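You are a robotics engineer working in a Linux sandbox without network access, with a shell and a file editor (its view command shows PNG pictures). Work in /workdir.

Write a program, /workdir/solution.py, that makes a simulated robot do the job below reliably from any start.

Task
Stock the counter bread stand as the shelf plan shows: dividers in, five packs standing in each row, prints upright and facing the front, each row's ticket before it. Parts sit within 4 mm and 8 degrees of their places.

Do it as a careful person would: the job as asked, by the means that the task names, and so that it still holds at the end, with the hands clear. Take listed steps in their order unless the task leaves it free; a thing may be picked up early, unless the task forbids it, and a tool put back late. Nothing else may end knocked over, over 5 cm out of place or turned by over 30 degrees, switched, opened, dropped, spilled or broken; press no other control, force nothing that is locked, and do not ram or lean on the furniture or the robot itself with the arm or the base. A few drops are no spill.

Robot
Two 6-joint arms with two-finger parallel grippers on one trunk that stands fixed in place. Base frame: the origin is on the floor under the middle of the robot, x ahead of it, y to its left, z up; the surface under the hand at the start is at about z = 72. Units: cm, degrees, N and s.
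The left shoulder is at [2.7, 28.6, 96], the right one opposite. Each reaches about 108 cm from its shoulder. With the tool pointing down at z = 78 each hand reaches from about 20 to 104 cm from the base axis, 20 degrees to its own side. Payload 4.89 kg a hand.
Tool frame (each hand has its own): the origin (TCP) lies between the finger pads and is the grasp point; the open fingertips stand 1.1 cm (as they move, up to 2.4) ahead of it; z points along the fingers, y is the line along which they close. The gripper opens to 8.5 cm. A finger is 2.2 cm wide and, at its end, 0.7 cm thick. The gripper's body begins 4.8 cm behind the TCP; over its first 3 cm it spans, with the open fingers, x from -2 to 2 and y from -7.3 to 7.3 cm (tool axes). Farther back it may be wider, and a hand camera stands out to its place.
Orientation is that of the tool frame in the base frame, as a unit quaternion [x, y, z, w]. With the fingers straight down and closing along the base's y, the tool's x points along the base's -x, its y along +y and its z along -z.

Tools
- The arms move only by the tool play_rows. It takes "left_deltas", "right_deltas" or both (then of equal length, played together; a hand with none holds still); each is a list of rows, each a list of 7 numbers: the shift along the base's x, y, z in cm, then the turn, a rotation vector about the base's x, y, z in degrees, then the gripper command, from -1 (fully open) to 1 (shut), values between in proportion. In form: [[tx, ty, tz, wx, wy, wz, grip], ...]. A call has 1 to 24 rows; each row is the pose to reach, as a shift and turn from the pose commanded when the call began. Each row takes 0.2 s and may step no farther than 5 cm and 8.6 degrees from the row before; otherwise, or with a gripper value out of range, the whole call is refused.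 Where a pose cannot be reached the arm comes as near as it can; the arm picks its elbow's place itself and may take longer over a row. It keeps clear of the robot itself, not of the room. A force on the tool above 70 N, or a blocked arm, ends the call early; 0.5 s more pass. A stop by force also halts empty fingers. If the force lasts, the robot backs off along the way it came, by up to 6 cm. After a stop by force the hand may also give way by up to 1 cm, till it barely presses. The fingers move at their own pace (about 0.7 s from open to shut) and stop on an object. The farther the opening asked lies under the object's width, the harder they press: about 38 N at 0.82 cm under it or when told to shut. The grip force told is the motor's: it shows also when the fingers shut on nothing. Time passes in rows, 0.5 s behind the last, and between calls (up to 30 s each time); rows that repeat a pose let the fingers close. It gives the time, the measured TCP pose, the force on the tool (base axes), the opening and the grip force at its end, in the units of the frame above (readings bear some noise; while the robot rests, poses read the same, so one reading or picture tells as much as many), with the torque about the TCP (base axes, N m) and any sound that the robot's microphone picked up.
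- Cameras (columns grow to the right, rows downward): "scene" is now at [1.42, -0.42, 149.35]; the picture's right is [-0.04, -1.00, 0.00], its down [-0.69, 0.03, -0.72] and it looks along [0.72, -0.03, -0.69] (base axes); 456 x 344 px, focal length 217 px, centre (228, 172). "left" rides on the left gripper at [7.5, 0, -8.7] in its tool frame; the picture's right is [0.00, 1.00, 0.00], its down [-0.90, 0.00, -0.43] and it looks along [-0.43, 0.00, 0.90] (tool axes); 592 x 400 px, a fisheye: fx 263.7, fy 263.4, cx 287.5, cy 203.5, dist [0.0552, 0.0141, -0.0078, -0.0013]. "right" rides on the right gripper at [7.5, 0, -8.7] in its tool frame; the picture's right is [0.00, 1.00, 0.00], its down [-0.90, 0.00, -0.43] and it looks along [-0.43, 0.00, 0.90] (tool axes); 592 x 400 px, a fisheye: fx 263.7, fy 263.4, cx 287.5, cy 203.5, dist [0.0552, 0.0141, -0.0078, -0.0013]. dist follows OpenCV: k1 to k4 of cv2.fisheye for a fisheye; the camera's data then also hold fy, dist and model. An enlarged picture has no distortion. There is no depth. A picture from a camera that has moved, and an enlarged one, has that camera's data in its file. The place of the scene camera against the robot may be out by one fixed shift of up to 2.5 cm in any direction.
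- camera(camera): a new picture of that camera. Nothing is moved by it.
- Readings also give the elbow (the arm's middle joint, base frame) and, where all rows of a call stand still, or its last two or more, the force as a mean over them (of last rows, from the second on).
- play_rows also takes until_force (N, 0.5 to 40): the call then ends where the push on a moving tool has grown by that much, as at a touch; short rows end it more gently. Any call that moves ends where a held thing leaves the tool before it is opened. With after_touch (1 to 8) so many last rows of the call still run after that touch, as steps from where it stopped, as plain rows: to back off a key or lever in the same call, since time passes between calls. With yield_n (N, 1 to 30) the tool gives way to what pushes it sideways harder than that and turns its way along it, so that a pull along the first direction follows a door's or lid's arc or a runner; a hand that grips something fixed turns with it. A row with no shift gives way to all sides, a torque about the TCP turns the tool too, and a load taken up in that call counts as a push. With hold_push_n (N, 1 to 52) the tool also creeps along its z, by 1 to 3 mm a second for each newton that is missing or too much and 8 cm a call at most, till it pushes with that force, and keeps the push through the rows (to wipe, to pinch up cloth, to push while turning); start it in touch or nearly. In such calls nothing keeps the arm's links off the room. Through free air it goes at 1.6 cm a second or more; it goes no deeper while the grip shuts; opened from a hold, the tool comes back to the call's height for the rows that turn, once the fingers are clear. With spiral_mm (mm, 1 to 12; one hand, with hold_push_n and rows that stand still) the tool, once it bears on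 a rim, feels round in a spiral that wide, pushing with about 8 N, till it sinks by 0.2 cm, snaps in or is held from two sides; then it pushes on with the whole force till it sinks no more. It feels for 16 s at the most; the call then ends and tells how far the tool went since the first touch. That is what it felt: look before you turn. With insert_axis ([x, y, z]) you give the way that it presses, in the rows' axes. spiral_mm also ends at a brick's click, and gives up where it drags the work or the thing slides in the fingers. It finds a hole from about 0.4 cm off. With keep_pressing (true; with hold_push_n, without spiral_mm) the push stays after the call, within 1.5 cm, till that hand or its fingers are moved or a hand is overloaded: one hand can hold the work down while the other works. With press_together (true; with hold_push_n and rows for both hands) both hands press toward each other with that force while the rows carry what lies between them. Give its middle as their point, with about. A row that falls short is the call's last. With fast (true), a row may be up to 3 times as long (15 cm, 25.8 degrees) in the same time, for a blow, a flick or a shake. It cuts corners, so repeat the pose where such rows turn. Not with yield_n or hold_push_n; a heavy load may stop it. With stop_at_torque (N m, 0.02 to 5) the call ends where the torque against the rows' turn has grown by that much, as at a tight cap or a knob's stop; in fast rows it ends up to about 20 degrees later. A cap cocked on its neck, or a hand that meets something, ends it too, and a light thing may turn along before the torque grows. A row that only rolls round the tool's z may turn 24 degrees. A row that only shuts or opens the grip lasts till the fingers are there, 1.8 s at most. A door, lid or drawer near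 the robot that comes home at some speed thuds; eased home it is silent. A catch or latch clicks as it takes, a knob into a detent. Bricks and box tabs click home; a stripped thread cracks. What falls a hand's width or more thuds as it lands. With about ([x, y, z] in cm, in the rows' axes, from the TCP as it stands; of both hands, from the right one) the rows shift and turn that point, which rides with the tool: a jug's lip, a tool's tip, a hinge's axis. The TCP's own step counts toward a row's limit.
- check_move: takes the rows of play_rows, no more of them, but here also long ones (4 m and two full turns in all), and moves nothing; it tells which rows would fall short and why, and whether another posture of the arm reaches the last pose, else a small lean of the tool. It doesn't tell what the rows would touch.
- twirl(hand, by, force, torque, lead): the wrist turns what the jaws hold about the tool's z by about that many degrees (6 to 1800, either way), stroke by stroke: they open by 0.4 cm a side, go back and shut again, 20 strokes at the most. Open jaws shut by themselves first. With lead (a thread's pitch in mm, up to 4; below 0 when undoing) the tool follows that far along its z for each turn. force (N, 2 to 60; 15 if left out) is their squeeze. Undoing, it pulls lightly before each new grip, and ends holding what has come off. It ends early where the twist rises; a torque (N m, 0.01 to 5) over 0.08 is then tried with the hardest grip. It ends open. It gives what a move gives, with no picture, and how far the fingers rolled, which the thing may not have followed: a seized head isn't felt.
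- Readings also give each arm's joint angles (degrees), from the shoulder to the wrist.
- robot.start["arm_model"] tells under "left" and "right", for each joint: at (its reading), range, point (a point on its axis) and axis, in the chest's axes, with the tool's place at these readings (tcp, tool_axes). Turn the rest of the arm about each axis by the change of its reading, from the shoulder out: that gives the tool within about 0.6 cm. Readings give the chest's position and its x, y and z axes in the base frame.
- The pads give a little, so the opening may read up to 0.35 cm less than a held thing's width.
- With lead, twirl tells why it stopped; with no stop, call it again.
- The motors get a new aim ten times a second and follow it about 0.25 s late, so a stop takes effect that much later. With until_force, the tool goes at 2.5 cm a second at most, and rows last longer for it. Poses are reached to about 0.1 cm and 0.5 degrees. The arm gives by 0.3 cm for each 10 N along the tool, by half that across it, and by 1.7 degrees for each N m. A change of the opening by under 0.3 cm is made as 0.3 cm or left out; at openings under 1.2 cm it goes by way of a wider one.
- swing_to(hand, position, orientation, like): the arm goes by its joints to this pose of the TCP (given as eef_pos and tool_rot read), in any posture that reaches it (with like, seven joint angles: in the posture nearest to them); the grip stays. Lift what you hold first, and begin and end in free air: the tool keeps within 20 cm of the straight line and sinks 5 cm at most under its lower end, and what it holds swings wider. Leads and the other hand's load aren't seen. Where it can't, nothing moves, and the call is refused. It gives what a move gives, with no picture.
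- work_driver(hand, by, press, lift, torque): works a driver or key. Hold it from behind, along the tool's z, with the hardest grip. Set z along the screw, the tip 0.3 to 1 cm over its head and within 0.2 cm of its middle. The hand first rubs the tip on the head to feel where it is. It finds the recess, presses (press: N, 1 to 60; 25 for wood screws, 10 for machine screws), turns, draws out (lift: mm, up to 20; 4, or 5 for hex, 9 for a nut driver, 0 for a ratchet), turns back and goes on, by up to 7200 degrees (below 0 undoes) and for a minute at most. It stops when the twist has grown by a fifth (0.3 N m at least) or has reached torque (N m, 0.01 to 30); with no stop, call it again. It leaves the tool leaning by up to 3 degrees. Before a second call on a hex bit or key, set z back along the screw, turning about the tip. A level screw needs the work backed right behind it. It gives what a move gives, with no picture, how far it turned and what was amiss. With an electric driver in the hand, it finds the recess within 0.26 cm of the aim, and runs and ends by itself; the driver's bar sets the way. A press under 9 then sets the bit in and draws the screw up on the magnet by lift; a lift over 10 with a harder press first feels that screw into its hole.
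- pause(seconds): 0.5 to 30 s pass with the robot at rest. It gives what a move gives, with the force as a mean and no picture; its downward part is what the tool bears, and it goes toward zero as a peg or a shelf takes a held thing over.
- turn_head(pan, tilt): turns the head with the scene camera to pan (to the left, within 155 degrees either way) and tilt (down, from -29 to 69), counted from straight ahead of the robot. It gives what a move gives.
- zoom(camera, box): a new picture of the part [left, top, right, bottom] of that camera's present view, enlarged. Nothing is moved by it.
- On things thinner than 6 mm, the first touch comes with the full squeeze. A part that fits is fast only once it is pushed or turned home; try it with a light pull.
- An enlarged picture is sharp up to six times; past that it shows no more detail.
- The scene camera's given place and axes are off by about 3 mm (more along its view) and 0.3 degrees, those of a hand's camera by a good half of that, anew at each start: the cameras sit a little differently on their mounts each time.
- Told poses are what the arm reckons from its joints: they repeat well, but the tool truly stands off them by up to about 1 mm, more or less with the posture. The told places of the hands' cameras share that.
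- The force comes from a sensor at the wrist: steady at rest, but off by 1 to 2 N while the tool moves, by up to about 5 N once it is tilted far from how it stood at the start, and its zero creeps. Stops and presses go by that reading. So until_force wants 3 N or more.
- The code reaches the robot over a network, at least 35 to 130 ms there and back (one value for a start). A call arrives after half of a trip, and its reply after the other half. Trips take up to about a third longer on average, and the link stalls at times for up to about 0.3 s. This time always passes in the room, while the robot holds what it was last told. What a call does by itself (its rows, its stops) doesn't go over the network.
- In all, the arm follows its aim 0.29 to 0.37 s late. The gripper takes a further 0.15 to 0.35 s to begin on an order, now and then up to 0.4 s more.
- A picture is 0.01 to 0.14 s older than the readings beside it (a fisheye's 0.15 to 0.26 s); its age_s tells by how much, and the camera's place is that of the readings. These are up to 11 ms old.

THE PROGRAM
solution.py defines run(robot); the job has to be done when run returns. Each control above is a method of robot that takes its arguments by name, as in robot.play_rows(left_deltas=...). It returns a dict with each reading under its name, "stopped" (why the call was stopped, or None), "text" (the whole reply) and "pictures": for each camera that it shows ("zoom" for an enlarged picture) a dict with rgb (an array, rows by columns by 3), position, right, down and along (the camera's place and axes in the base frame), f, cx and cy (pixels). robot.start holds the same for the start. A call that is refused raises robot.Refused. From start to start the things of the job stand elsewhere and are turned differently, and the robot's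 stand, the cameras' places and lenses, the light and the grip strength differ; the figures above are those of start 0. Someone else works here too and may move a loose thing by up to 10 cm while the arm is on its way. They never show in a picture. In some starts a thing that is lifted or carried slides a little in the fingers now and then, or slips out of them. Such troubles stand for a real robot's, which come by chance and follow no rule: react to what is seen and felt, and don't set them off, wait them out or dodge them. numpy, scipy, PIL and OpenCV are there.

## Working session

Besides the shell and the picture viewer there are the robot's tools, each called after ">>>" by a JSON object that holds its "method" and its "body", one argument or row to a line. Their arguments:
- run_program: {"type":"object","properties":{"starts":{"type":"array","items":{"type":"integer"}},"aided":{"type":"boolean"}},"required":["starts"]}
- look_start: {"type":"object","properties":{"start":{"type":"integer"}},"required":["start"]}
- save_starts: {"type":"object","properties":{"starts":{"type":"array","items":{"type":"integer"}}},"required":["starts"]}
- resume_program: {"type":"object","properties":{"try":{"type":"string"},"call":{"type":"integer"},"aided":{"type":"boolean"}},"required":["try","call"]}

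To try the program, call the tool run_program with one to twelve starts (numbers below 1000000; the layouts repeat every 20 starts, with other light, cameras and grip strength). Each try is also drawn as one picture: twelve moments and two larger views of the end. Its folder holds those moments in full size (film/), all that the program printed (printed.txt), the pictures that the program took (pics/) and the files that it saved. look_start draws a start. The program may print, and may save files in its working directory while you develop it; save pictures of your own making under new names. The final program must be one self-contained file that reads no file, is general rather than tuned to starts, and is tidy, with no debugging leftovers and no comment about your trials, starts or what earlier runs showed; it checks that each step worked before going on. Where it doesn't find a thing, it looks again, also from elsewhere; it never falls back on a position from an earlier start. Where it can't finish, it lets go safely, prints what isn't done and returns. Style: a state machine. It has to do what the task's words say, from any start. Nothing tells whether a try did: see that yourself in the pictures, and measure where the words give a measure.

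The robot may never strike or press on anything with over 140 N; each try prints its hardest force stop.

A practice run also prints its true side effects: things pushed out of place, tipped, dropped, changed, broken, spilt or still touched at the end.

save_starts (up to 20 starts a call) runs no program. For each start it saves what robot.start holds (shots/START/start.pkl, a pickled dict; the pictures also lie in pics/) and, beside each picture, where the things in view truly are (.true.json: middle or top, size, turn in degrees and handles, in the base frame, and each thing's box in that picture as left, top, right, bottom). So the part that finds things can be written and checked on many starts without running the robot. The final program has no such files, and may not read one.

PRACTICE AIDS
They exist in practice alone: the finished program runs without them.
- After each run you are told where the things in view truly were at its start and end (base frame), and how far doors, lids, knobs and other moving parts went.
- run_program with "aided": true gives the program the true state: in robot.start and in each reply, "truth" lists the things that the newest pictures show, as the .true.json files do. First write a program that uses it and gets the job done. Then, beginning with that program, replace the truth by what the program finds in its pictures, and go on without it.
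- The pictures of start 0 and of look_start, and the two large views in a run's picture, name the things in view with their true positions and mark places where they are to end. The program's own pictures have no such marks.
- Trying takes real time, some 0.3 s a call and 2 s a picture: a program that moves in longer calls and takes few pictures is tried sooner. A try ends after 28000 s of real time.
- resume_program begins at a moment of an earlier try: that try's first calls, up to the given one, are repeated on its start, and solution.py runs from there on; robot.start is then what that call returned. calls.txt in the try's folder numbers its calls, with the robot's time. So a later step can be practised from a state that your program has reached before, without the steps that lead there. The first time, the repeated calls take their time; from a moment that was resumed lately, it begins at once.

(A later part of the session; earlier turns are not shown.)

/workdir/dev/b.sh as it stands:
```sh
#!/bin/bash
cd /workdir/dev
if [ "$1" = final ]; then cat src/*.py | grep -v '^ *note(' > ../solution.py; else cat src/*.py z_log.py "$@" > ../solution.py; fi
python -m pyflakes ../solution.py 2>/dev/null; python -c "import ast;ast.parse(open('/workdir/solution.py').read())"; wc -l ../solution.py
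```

```bash
cd /workdir/dev; cat src/d_hand.py src/e_parts.py
```

```text
# ---------------------------------------------------------------- arms and hands

FULL_OPENING = 8.5
SOFT_SQUEEZE = 5.3
GIVE = 0.09    # how far a held divider yields sideways to each newton
FINGERS_DOWN = frame([-1, 0, 0], [0, 0, -1])
CAMERA_ON_TOOL = frame([0, 1, 0], [-0.43, 0, 0.903], [7.5, 0, -8.7])
TRAVEL_Z = TABLE_Z + 18.0


def tip_reach(opening):
    """How far the fingertips stand ahead of the TCP."""
    return float(np.interp(opening, [0, 2, 3.5, 5, 6.5, 8.5], [2.38, 2.36, 2.25, 2.03, 1.72, 1.1]))


def gripper_boxes(tool, opening):
    """Boxes (pose, low, high) round the fingers, their links and the palm."""
    tip, half = tip_reach(opening), opening / 2
    finger = [((-1.2, half - 0.1, tip - 4.0), (1.2, half + 1.4, tip + 0.1)),
              ((-1.6, half + 0.1, tip - 6.0), (1.6, half + 3.3, tip - 3.9)),
              ((-2.0, min(half, 0.6 + half / 2), -8.5), (2.0, 6.8, tip - 5.3))]
    return ([(tool @ turn(z=angle), low, high) for angle in (0, 180) for low, high in finger]
            + [(tool, (-3.2, -4.0, -14.0), (3.2, 4.0, -6.0))])


def hand_boxes(tool, opening):
    """The gripper's boxes, and one round its camera."""
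    return [*gripper_boxes(tool, opening), (tool, (3.2, -2.4, -12.2), (10.4, 2.4, -7.8))]


def gripper_corners(opening):
    """Outer points of the knuckles, the camera, the box opposite it and the wrist, in the tool's axes."""
    spans = [((-1.5, 1.5), opening / 2 + 3.2, (tip_reach(opening) - 4.35,)), ((-2.0, 2.0), 6.75, (-7.3,)),
             ((6.4, 9.9), 1.9, (-8.3, -11.6)), ((-5.4,), 1.7, (-8.4, -12.2)), ((-4.0, 4.0), 4.0, (-14, -20, -28))]
    return np.array([(x, y, z) for xs, half, zs in spans for x in xs for y in (-half, half) for z in zs])


def filled(pose, low, high):
    """Points all through a box, some half a centimetre apart."""
    steps = [np.linspace(start + 0.1, end - 0.1, int(2 * (end - start)) + 1) for start, end in zip(low, high)]
    return apply(pose, np.stack(np.meshgrid(*steps), axis=-1).reshape(-1, 3))


def count_inside(points, boxes):
    count = 0
    for pose, low, high in boxes:
        local = (points - pose[:3, 3]) @ pose[:3, :3]
        count += np.all((local > low) & (local < high), axis=-1).sum()
    return count


class Arm:
    """Closed-form kinematics of one arm in its elbow-up posture; the left mirrors the right."""

    def __init__(self, model, chest):
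        points, axes = np.array(model["point"]), np.array(model["axis"])
        self.mirror = np.array([1.0, np.sign(axes[0][2]), 1.0])
        self.base = points[0] + chest
        self.upper = np.linalg.norm(np.cross(points[3] - points[1], axes[1]))
        self.fore = np.linalg.norm(np.cross(points[4] - points[3], axes[1]))
        self.offset = abs((points[5] - points[0]) @ axes[1])
        self.wrist = abs((points[6] - points[5]) @ axes[5])
        self.tool = abs((model["tcp"] - points[5]) @ axes[6])

    def solve(self, tool):
        """Angles that fix the tool's orientation (pan, pitch, swing, roll), and the reach to spare."""
        x_axis, z_axis = tool[:3, 0] * self.mirror, tool[:3, 2] * self.mirror
        wrist = (tool[:3, 3] - self.base) * self.mirror - self.tool * z_axis
        radius = np.sqrt(max(wrist[0] ** 2 + wrist[1] ** 2 - self.offset ** 2, 1.0))
        pan = np.arctan2(wrist[1], wrist[0]) - np.arctan2(self.offset, radius)
        back = turn(z=-np.degrees(pan))[:3, :3]
        x_axis, z_axis = back @ x_axis, back @ z_axis
        pitch = np.arctan2(-z_axis[0], -z_axis[2])
        link = np.array([np.cos(pitch), 0, -np.sin(pitch)])
        roll = np.arctan2(z_axis @ np.cross(x_axis, link), -link @ x_axis)
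        stretch = np.hypot(radius - self.wrist * link[0], wrist[2] - self.wrist * link[2])
        angles = np.degrees([pan, pitch, np.arccos(np.clip(z_axis[1], -1, 1)), roll])
        return angles, min(self.upper + self.fore - stretch, stretch - 22.0)

    def spare(self, *tools):
        """How much farther than these poses the arm could reach; below 0 if it can't take them without unwinding."""
        angles, left_over = zip(*map(self.solve, tools))
        within = np.all(np.abs(np.subtract(angles, (0, 0, 90, 0))) < (75, 180, 70, 170))
        return min(left_over) if within and np.ptp(angles, axis=0).max() < 180 else -1.0

    def orientation(self, angles):
        pan, pitch, swing, roll = angles
        axes = (turn(z=pan) @ turn(y=pitch) @ turn(x=-swing) @ turn(y=roll))[:3, :3]
        return frame(-axes[:, 0] * self.mirror, axes[:, 1] * self.mirror)


class Link:
    """The robot, with its newest readings kept at hand."""

    def __init__(self, robot):
        self.robot = robot
        self.readings = dict(robot.start)

    def call(self, control, **arguments):
        reply = getattr(self.robot, control)(**arguments)
        self.readings.update(reply)
        return reply


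class Hand:
    """One arm with its gripper. Moves return why they were stopped, or None."""

    def __init__(self, link, side):
        self.link, self.side = link, side
        self.arm = Arm(link.readings["arm_model"][side], np.array(link.readings["chest position"]))
        self.asked, self.trims = self.opening, collections.defaultdict(float)
        self.rest = shift(38, 1.24 * self.arm.base[1], TABLE_Z + 32) @ FINGERS_DOWN
        self.tall_things = []

    def reading(self, name):
        return self.link.readings[f"{self.side}_{name}"]

    @property
    def pose(self):
        pose = shift(*self.reading("eef_pos"))
        pose[:3, :3] = Rotation.from_quat(self.reading("tool_rot")).as_matrix()
        return pose

    @property
    def opening(self):
        return self.reading("opening")

    @property
    def squeeze(self):
        return self.reading("grasp_force")

    @property
    def force(self):
        return np.array(self.reading("wrist_force"))

    def play(self, poses, opening=None, **options):
        """Plays one row for each pose, in as few calls as it takes."""
        if opening is not None:
            self.asked = opening
        grip = float(np.clip(1 - 2 * self.asked / FULL_OPENING, -1, 1))
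        origin = self.pose
        for first in range(0, len(poses), 24):
            batch = poses[first:first + 24]
            rows = [[*(pose[:3, 3] - origin[:3, 3]).tolist(), *untwist(pose @ inverse(origin))[3:].tolist(), grip]
                    for pose in batch]
            reply = self.link.call("play_rows", **{f"{self.side}_deltas": rows}, **options)
            stopped = reply["stopped"] or next((name for name in reply if "out of reach" in name), None)
            if stopped:
                return stopped
            origin = batch[-1]
        return None

    def line(self, start, end, step):
        """Poses on a straight line, with the wrist turning the way that its joints allow."""
        first, last = self.arm.solve(start)[0], self.arm.solve(end)[0]
        distance, angle = apart(start, end)
        count = int(max(1, np.ceil(distance / step), np.ceil(angle / 8)))
        while True:
            poses = [shift(*(start[:3, 3] + share * (end[:3, 3] - start[:3, 3])))
                     @ self.arm.orientation(first + share * (last - first))
                     for share in np.linspace(0, 1, count + 1)]
            if all(apart(a, b)[1] < 8.3 for a, b in zip(poses, poses[1:])):
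                return poses[1:]
            count += 1 + count // 8

    def follow(self, legs, opening=None, **options):
        """Goes through the legs, each a goal pose and the length of a row on the way there."""
        poses, start = [], self.pose
        for end, step in legs:
            poses += self.line(start, end, step)
            start = end
        return self.play(poses + poses[-1:] * 2, opening, **options)

    def go(self, goal, step=3.0, opening=None, **options):
        return self.follow([(goal, step)], opening, **options)

    def feel(self, goal, step):
        """Goes gently toward the goal till it gets no farther, as one stop may be noise. Gives the way that is left."""
        left = np.inf
        while self.go(goal, step, until_force=3):
            before, left = left, apart(self.pose, goal)[0]
            if left > before - 0.06:
                return left
        return 0.0

    def passes(self, tool):
        """Whether the hand, with a part in it, keeps off the tall things."""
        load = [(x, y, 6.5) for x in (-6, 6) for y in (-3, 3)]
        return not count_inside(apply(tool, [*gripper_corners(FULL_OPENING), *load]), self.tall_things)

    def lifted(self, pose, height):
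        """The pose at that height at least, or at the usual one where the arm doesn't reach so far."""
        high, usual = (shift(z=max(z - pose[2, 3], 0)) @ pose for z in (height, TRAVEL_Z))
        return high if self.arm.spare(high) > 0.4 else usual

    def travel(self, goal, opening=None, height=TRAVEL_Z):
        """Goes up, across and down, over the low things and round the tall ones."""
        ends = [self.lifted(pose, height) for pose in (self.pose, goal)]
        way = ends
        for back in (8, 16):
            if not all(self.passes(pose) for a, b in zip(way, way[1:]) for pose in self.line(a, b, 2.0)[1:-2]):
                way = [ends[0], *(shift(x=-back) @ end for end in ends if end[0, 3] > 80), ends[1]]
        stopped = self.follow([(way[0], 2.5), *((pose, 4.5) for pose in way[1:]), (goal, 2.5)], opening)
        if not stopped and not near(self.pose, goal, 0.5, 1.5):
            stopped = self.go(goal)
        return stopped

    def grip(self, opening):
        return self.play([self.pose], opening)

    def close(self, grip):
        """Shuts on a hard part. A soft one is pinched, and the squeeze that this gives trims the next pinch."""
        trim = self.trims[grip.width]
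        for _ in range(6 if grip.soft else 0):
            stopped = self.grip(grip.ask + trim)
            if not stopped and self.opening < grip.width + 0.15 and self.squeeze < 12:
                trim += (self.squeeze - SOFT_SQUEEZE) / 45
                if abs(self.squeeze - SOFT_SQUEEZE) < 1.6:
                    self.trims[grip.width] = max(trim, -0.2)
                    return
            self.grip(grip.width + 0.4)
        self.grip(grip.ask + trim)

    def holds(self, grip):
        return max(self.asked, 0.15) < self.opening < grip.width + 0.5 and self.squeeze > 0.7

    def park(self):
        if apart(self.pose, self.rest)[0] > 2:
            return self.travel(self.rest)
        return None

    def viewpoint(self, target, distance, glance, yaw):
        """A pose from which the camera sees the target that far off the vertical, or as near to it as it can."""
        outward = unit((target - self.arm.base) * [1, 1, 0])
        for slant in range(max(glance - 38, 0), 61, 5):
            tool = twist([0, 0, 0, *(slant * np.cross(outward, UP))]) @ turn(z=yaw) @ FINGERS_DOWN
            sight = apply(tool @ CAMERA_ON_TOOL @ turn(x=25 - min(glance, 38)), [0, 0, distance])
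            tool = shift(*(target - sight)) @ tool
            if self.arm.spare(tool) > 1 and tool[2, 3] > TABLE_Z + 14 and self.passes(tool):
                return tool
        return None


# ---------------------------------------------------------------- the kinds of part

@dataclasses.dataclass(frozen=True, eq=False)
class Grip:
    """The tool's pose in the part's axes, the part's width there, and the openings before and in the hold."""

    pose: np.ndarray
    width: float
    ajar: float
    ask: float
    cost: float = 0.0
    soft: bool = False


def grip_pose(tip, width, yaw, tilt):
    """The tool coming from above with its fingertips at a point of the part, tilted in the plane of its pads."""
    return shift(*tip) @ turn(z=yaw) @ FINGERS_DOWN @ turn(y=tilt) @ shift(z=-tip_reach(width))


FINGERTIPS = [Grip(grip_pose((0, 0, 0), 0, yaw, tilt), 0.0, 0.0, 0.0) for yaw in (-90, 90) for tilt in (0, -25, 25)]


def distinct(fits, least, distance):
    """The poses of the fits that are good enough, without those that repeat a better one."""
    poses = []
    for pose, share in best_first(fits):
        if share >= least and all(apart(pose, other)[0] > distance for other in poses):
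            poses.append(pose)
    return poses


class Part:
    """What the kinds of part have in common. Each kind gives:

    half: half its size; shapes: its outlines as it stands; skin: its paints on all sides;
    grips: the ways to hold it for setting it down; edge_grips: the ways to take it up when it has fallen over;
    play_in_hand, play_in_seat: how far its pose may be off there;
    entry: its offset from the seat where it is still free; way_down: the offsets from there on, with their pace;
    push: the force that ends that way; probes: sideways shifts to try in turn if it catches;
    leeway: how much higher it may stop after each catch, which turns it in the fingers;
    let_go: by how much the fingers open from it; least_share, least_evidence: what it takes to count as seen;
    glance, stray_glance: how far off the vertical it is best seen as it stands, and when it has fallen."""

    symmetries = [np.eye(4)]
    glance, stray_glance, least_share, leeway = 13, 25, 0.3, 0.0

    def fit_in_hand(self, view, guess):
        return fit(self.shapes, [view], guess, self.play_in_hand, reaches=(24, 12, 6, 4), hinge=0.8)

    def box(self, pose, margin=0.0):
        return pose, -self.half - margin, self.half + margin

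    def body(self, pose):
        return filled(*self.box(pose))

    def cramped(self, pose, crowd):
        """How much of a crowd of points would be in the way of the fingers."""
        margin = 1.0 * (self.half > self.half.min())
        return count_inside(crowd, [self.box(pose, margin), self.box(pose, 3 * margin)])

    def right_way_up(self, pose, views):
        """The pose, or else one that looks nearly the same and fits the views better."""
        return pose

    def as_gripped(self, pose):
        """The pose that the part takes when the fingers close on it; what looks nearly upright or flat is so."""
        angles = roll_and_lean(pose)
        square = 90 * np.round(angles / 90)
        roll, lean = np.where(np.abs(angles - square) < (4, 10), square, angles)
        return levelled(pose) @ turn(x=roll) @ turn(y=lean)

    def as_set_down(self, seat):
        return seat

    def is_in(self, seat, pose):
        return any(near(seat @ symmetry, pose, 0.55, 8) for symmetry in self.symmetries)


def nose_down(angle, back, up):
    """A divider tipped forward about its lower back corner, and shifted."""
    return shift(10.85 + back, 0, up - 2.5) @ turn(y=-angle) @ shift(-10.85, 0, 2.5)


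class Divider(Part):
    name = "divider"
    half = np.array([10.85, 0.15, 2.5])
    shapes = [Shape("white edge", strip([(-10.8, 2.5), (10.8, 2.5)], -0.16, 0.16))]
    grips = [Grip(grip_pose((0, 0, abs(tilt) / 75 - 0.7), 0.3, yaw, tilt), 0.3, 2.5, 0.0)
             for yaw in (0, 180) for tilt in (0, -15, -30, -45)]
    edge_grips = [Grip(turn(x=side) @ turn(z=yaw) @ grip_pose((-x, 0, -0.7), 5.0, 0, 0), 5.0, 6.4, 4.45)
                  for side in (-90, 90) for yaw in (0, 180) for x in (6, 7.5, 9)]
    skin, least_evidence, stray_glance = BlankSkin(half), 30, 16
    play_in_hand, play_in_seat = [0, 0.05, 0, 0, 0, 0.4], [0.2, 0.3, 0.1, 0, 0.5, 1]
    entry, push, let_go = nose_down(-5.8, -1, 9), 10, 1.2
    symmetries = [np.eye(4), turn(z=180)]
    perch = nose_down(-5.8, -1, 0)
    way_down = [(nose_down(5.5, 0, 2.9), 0.15), (nose_down(0, 0, 0.9), 0.2), (shift(z=-0.3), 0.15)]
    probes = [shift(y=y) @ turn(z=4 * y) for y in (0, 0.1, -0.1, 0.2, -0.2)]

    def cramped(self, pose, crowd):
        """One free end is enough."""
        rooms = np.array([(1.5, 2.5, 4.3), (2.5, 2.5, 5.2)])
        return 4 * min(count_inside(crowd, [(pose @ shift(x), -room, room) for room in rooms]) for x in (-9, 9))

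    def right_way_up(self, pose, views):
        return pose if pose[2, 2] > 0 else pose @ turn(x=180)

    def as_gripped(self, pose):
        return pose

    def clues(self, view):
        """Wood that is far from all print comes first."""
        prints = [spot for paint in (*COLOURS, "yellow") for spot in view.spots(paint, TABLE_Z + 4, 4)]
        return sorted(view.spots("wood", TABLE_Z + 2, 10),
                      key=lambda spot: -min([12, *(np.linalg.norm(spot - other) for other in prints)]))[:3]

    def sightings(self, view, expected=None):
        """Top edges that stand over a wooden rack."""
        gleam = (view.mask("white edge") > 0.5).astype(np.uint8)
        lines = cv2.HoughLinesP(gleam, 1, np.pi / 360, 50, minLineLength=60, maxLineGap=6)
        fits = []
        for line in [] if lines is None else lines.reshape(-1, 2, 2):
            ends = view.onto(line, TABLE_Z + 5.8)
            if not (on_counter(ends).all() and view.shows(ends).any()):
                continue
            guess = frame((ends[1] - ends[0]) * np.sign(ends[1, 0] - ends[0, 0] + 1e-6), UP, ends.mean(0) - 2.5 * UP)
            along = np.arange(-16, 16, 0.25)
            beside = apply(guess, [[(x, y, -1.3) for x in along] for y in (-1.0, -0.6, 0.6, 1.0)])
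            wooden = along[sample(view.mask("wood"), view.project(beside)).max(0) > 0.5]
            if len(wooden) > 24 and np.ptp(wooden) < 13:
                guess = guess @ shift(x=wooden.min() + 5)
                if not any(near(guess, found.pose, 0.6, 1) for found in fits):
                    fits.append(fit(self.shapes, [view], guess, [0.5, 1, 0, 0, 0, 4], reaches=(8, 5, 3)))
        poses = distinct([found for found in fits if self.overhangs(view, found.pose)], 0.4, 2.5)
        return sorted(poses, key=lambda pose: abs(pose[1, 3]) if expected is None else apart(pose, expected)[0])

    def overhangs(self, view, pose):
        """Whether the top edge also stands out from the bare counter, as no gap between two things does."""
        lines = apply(pose, [[(x, y, 2.5) for x in np.arange(-10.5, 10.6, 0.25)] for y in (-0.6, 0, 0.6)])
        bare = sample(view.colour, view.project(lines)).min(axis=(0, 2)) > 0.5
        gleaming = sample(view.mask("white edge"), view.project(lines))[1] > 0.5
        return np.sum(bare & gleaming & view.shows(lines[1])) > 10


def askew(yaw, lean, up):
    """A pack turned and leant about its bottom, and lifted. Turned, it is shorter than its row is wide."""
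    return shift(0, -yaw / 130, up - 3.3) @ turn(z=yaw) @ turn(y=lean) @ shift(z=3.3)


CARTON_PITCH = 5.17


class Pack(Part):
    half = np.array([1.75, 5.85, 3.3])
    grips = [Grip(grip_pose((0, 0, abs(tilt) / 70 - 0.2), 3.5, yaw, tilt), 3.48, 5.3, 3.31, cost, soft=True)
             for yaw, cost in ((-90, 0), (90, 1.5)) for tilt in (0, -9, 9, -17, 17, -24, 24, -31, 31)]
    edge_grips = [Grip(turn(y=side) @ grip_pose((0, y, -1.2), 6.9, yaw, tilt), 6.9, 8.2, 6.65, soft=True)
                  for side in (-90, 90) for y in (-1.3, 1.3) for yaw in (-90, 90) for tilt in (0, -20, 20)]
    least_share, least_evidence, leeway = 0.5, 18, 0.8
    play_in_hand, play_in_seat = [0.03, 0.06, 0.5, 0.8, 12, 0.5], [1.0, 0.4, 0.05, 1, 10, 5]
    entry, push, let_go = askew(-20, -4, 7.2), 4, 0.55
    way_down = [(askew(-20, -4, 6.9), 0.4), (askew(-20, -7, 2.9), 0.45), (askew(0, -7, 1.2), 0.25),
                (askew(0, -7, 0.5), 0.35), (askew(0, -7, -0.2), 0.15)]
    probes = [shift(x, y) for x, y in ((0, 0), (-0.2, 0), (-0.3, -0.3), (-0.3, 0.3))]

    def __init__(self, colour):
        self.name, self.colour = f"{colour} pack", colour
        self.shapes = [Shape(colour, BAND), Shape((colour, "crust"), BAND, BUN)]
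        self.skin = Skin(Shape(colour, BAND), Shape(f"{colour} seam", SEAMS), Shape("label", LABEL),
                         Shape(f"{colour} bun", uncovered(BUN, BAND + LABEL, 0.85)),
                         Shape("film", uncovered(FILM, BAND + LABEL, 0.7)))

    def fit_in_hand(self, view, guess):
        """One that has caught on something may have rolled between the pads."""
        guesses = [guess @ shift(z=0.8) @ turn(x=roll) @ shift(z=-0.8) for roll in (0, -20, 20)]
        rolled = best_first(fit(self.shapes, [view], each, [0.03, 0.3, 0.5, 6, 12, 0.5], reaches=(24, 12, 6, 4), hinge=0.8)
                            for each in guesses)[0]
        level = super().fit_in_hand(view, guess)
        return rolled if rolled.share > level.share + 0.12 else level

    def clues(self, view):
        spots = view.spots(self.colour, TABLE_Z + 5.5, 8)
        return [np.mean([other for other in spots if np.linalg.norm(other - spot) < 16], axis=0) for spot in spots]

    def sightings(self, view, expected=None):
        """Standing packs; those with none in front of them come first."""
        def has_bun(pose):
            return view.painted("crust", apply(pose, [(-0.3, y, 1.2) for y in np.linspace(-2.5, 0.3, 8)])) > 0.5

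        def found_from(guesses, radius, lean, yaw):
            return search(self.shapes, view, guesses, radius, [2, 2, 0.1, 0.5, lean, yaw], 20, has_bun)

        poses = [] if expected is None else distinct(found_from([expected], 1.5, 8, 5), 0.5, 3.0)
        if not poses:
            spots = view.spots(self.colour, TABLE_Z + 5.7, 4)
            guesses = headed_all_ways(spots, shift(0.8, -2.3, -2) @ turn(y=12), 20)
            poses = distinct(found_from(guesses, 2.5, 5, 15), 0.42, 3.0)
        column = [levelled(pose) @ shift(x=CARTON_PITCH * place) @ turn(y=lean)
                  for pose in poses[:1] for place in range(-4, 2) for lean in (15, 0, 30, -15)]
        poses = distinct(found_from(poses + column, 1.5, 8, 4), 0.5, 3.0)
        return sorted(poses, key=lambda pose: sum((inverse(pose) @ other)[0, 3] < -1 for other in poses))

    def body(self, pose):
        points = super().body(np.eye(4))
        return apply(pose, points[np.sum(np.abs(points / self.half) ** 3, axis=1) < 1])

    def as_gripped(self, pose):
        """The fingers rock a leaning pack upright; one that has tipped far over they right only in part."""
        roll, lean = roll_and_lean(pose)
        if abs(lean) > 62:
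            return super().as_gripped(pose)
        rolled = levelled(pose) @ turn(x=roll if abs(roll) > 4 else 0)
        if -12 < lean < 36:
            return rolled @ shift(x=np.interp(lean, (-12, 16, 36), (0.48, -0.63, -0.1)))
        return rolled @ turn(y=np.clip(0.75 * lean, -33, 33))

    def as_set_down(self, seat):
        """Upright on the place of its bottom, which leaves room for a finger behind it."""
        return levelled(seat) @ shift(x=-3.4 * np.sin(np.radians(roll_and_lean(seat)[1])))

    def is_in(self, seat, pose):
        """Whether it stands on its place, however it leans."""
        foot = untwist(inverse(self.as_set_down(seat)) @ self.as_set_down(pose))
        return bool(np.all(np.abs([*foot[:3], *roll_and_lean(pose), foot[5]]) < (1.1, 0.9, 0.6, 8, 38, 9)))


class Ticket(Part):
    half = np.array([0.2, 2.8, 2.2])
    grips = ([Grip(grip_pose((0, 0, 0.3), 0.4, yaw, tilt), 0.4, 1.8, 0.0)
              for yaw in (-90, 90) for tilt in (0, -15, 15, -30, 30, 45)]
             + [Grip(grip_pose((0, 0, 1.0), 0, 0, tilt) @ shift(z=1.8), 5.6, 6.6, 5.3, 4)
                for tilt in (-15, -25, -35, -45)])
    edge_grips = ([Grip(turn(y=side * slant) @ grip_pose((0, 0, -0.7), 5.6, yaw, 0), 5.6, 6.8, 5.3)
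                   for side in (-1, 1) for slant in (75, 90, 120) for yaw in (0, 180)]
                  + [Grip(turn(x=side * slant) @ grip_pose((0, 0, 1.65), 0.4, yaw, 0), 0.4, 1.8, 0.0)
                     for side in (-1, 1) for slant in (90, 135) for yaw in (-90, 90)])
    least_evidence = 7
    play_in_hand, play_in_seat = [0.05, 0.25, 1, 1, 1, 1], [0.2, 0.4, 0.4, 6, 5, 1.5]
    entry, push, let_go = shift(z=2.8), 6, 0.9
    way_down = [(shift(z=2.0), 0.2), (shift(z=-0.4), 0.15)]
    probes = [shift(x, y) for x, y in ((0, 0), (0, 0.2), (0, -0.2), (0.17, 0), (-0.17, 0))]
    glance = stray_glance = 38

    def __init__(self, colour):
        self.name, self.colour = f"{colour} ticket", colour
        self.shapes = [Shape((colour, "yellow"), cuboid((-0.2, -2.8, -1.1), self.half), points=4),
                       Shape("yellow", plate(-2.58, 2.58, -1.1, 1.0, -0.2))]
        across = np.linspace(-2.8, 2.8, 9)
        edges = [cuboid((-0.2, y, z), (0.2, y + 1.4, z + 0.01)) for y in across[:-1:2] for z in (-2.2, 2.2)]
        self.skin = Skin(Shape(colour, *edges, tiles(across, np.linspace(-2.2, 2.2, 7), 0.2),
                               tiles(across, (1.05, 1.6, 2.2), -0.2), tiles(across, (-2.2, -1.6, -1.05), -0.2)),
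                         Shape("yellow", tiles(0.92 * across, np.linspace(-1.05, 1.05, 4), -0.2)))

    def fit_in_hand(self, view, guess):
        """In the hand no holder hides its foot."""
        whole = Shape((self.colour, "yellow"), cuboid(-self.half, self.half), points=4)
        return fit([whole], [view], guess, self.play_in_hand, reaches=(24, 12, 6, 4), hinge=1.2)

    def right_way_up(self, pose, views):
        """Its top is where the pale lettering is."""
        view = min(views, key=lambda view: unit(apply(inverse(pose), view.eye))[0])
        lettering = [[(-0.2, y, z) for y in np.linspace(-1.2, 1.2, 13)] for z in (1.4, 1.6, 1.8)]

        def paleness(way):
            colour = sample(view.colour, view.project(apply(way, lettering)))
            return np.median(colour.min(2) / (colour.max(2) + 0.01))

        return max((pose, pose @ turn(x=180)), key=paleness)

    def clues(self, view):
        return [pose[:3, 3] for pose in self.sightings(view)] + view.spots("yellow", TABLE_Z + 3, 10)

    def sightings(self, view, expected=None):
        """The ticket with its price in view, or from any side if it is where it was expected."""
        def along(pose, x, z):
            return apply(pose, [(x, y, z) for y in np.linspace(-2.3, 2.3, 12)])

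        guesses = [] if expected is None else [expected @ turn(z=yaw) for yaw in (0, -12, 12)]
        fits = search(self.shapes, view, guesses, 1.5, [0.5, 0.5, 0.05, 0, 1.5, 4])
        if not distinct(fits, 0.5, 0):
            guesses = headed_all_ways(view.spots("yellow", TABLE_Z + 3, 4), np.eye(4), 15)
            guesses = [guess for guess in guesses if apply(inverse(guess), view.eye)[0] < -2]
            fits = [found for found in search(self.shapes, view, guesses, 2.5, [2, 2, 0.05, 0, 1, 10], tries=24)
                    if view.painted("yellow", along(found.pose, -0.2, 0.3)) > 0.3]
        fits = [found for found in fits if view.painted(self.colour, along(found.pose, -0.1, 2.1)) > 0.2]
        return distinct(fits, 0.5, 4.0)[:1]
```

```bash
cd /workdir/dev; ./b.sh; cp -r src bak/src039; awk 'length>120{print FILENAME": "FNR}' src/*.py | head -20
```

```text
2017 ../solution.py
src/e_parts.py: 176
src/g_job.py: 246
src/g_job.py: 478
src/g_job.py: 571
```

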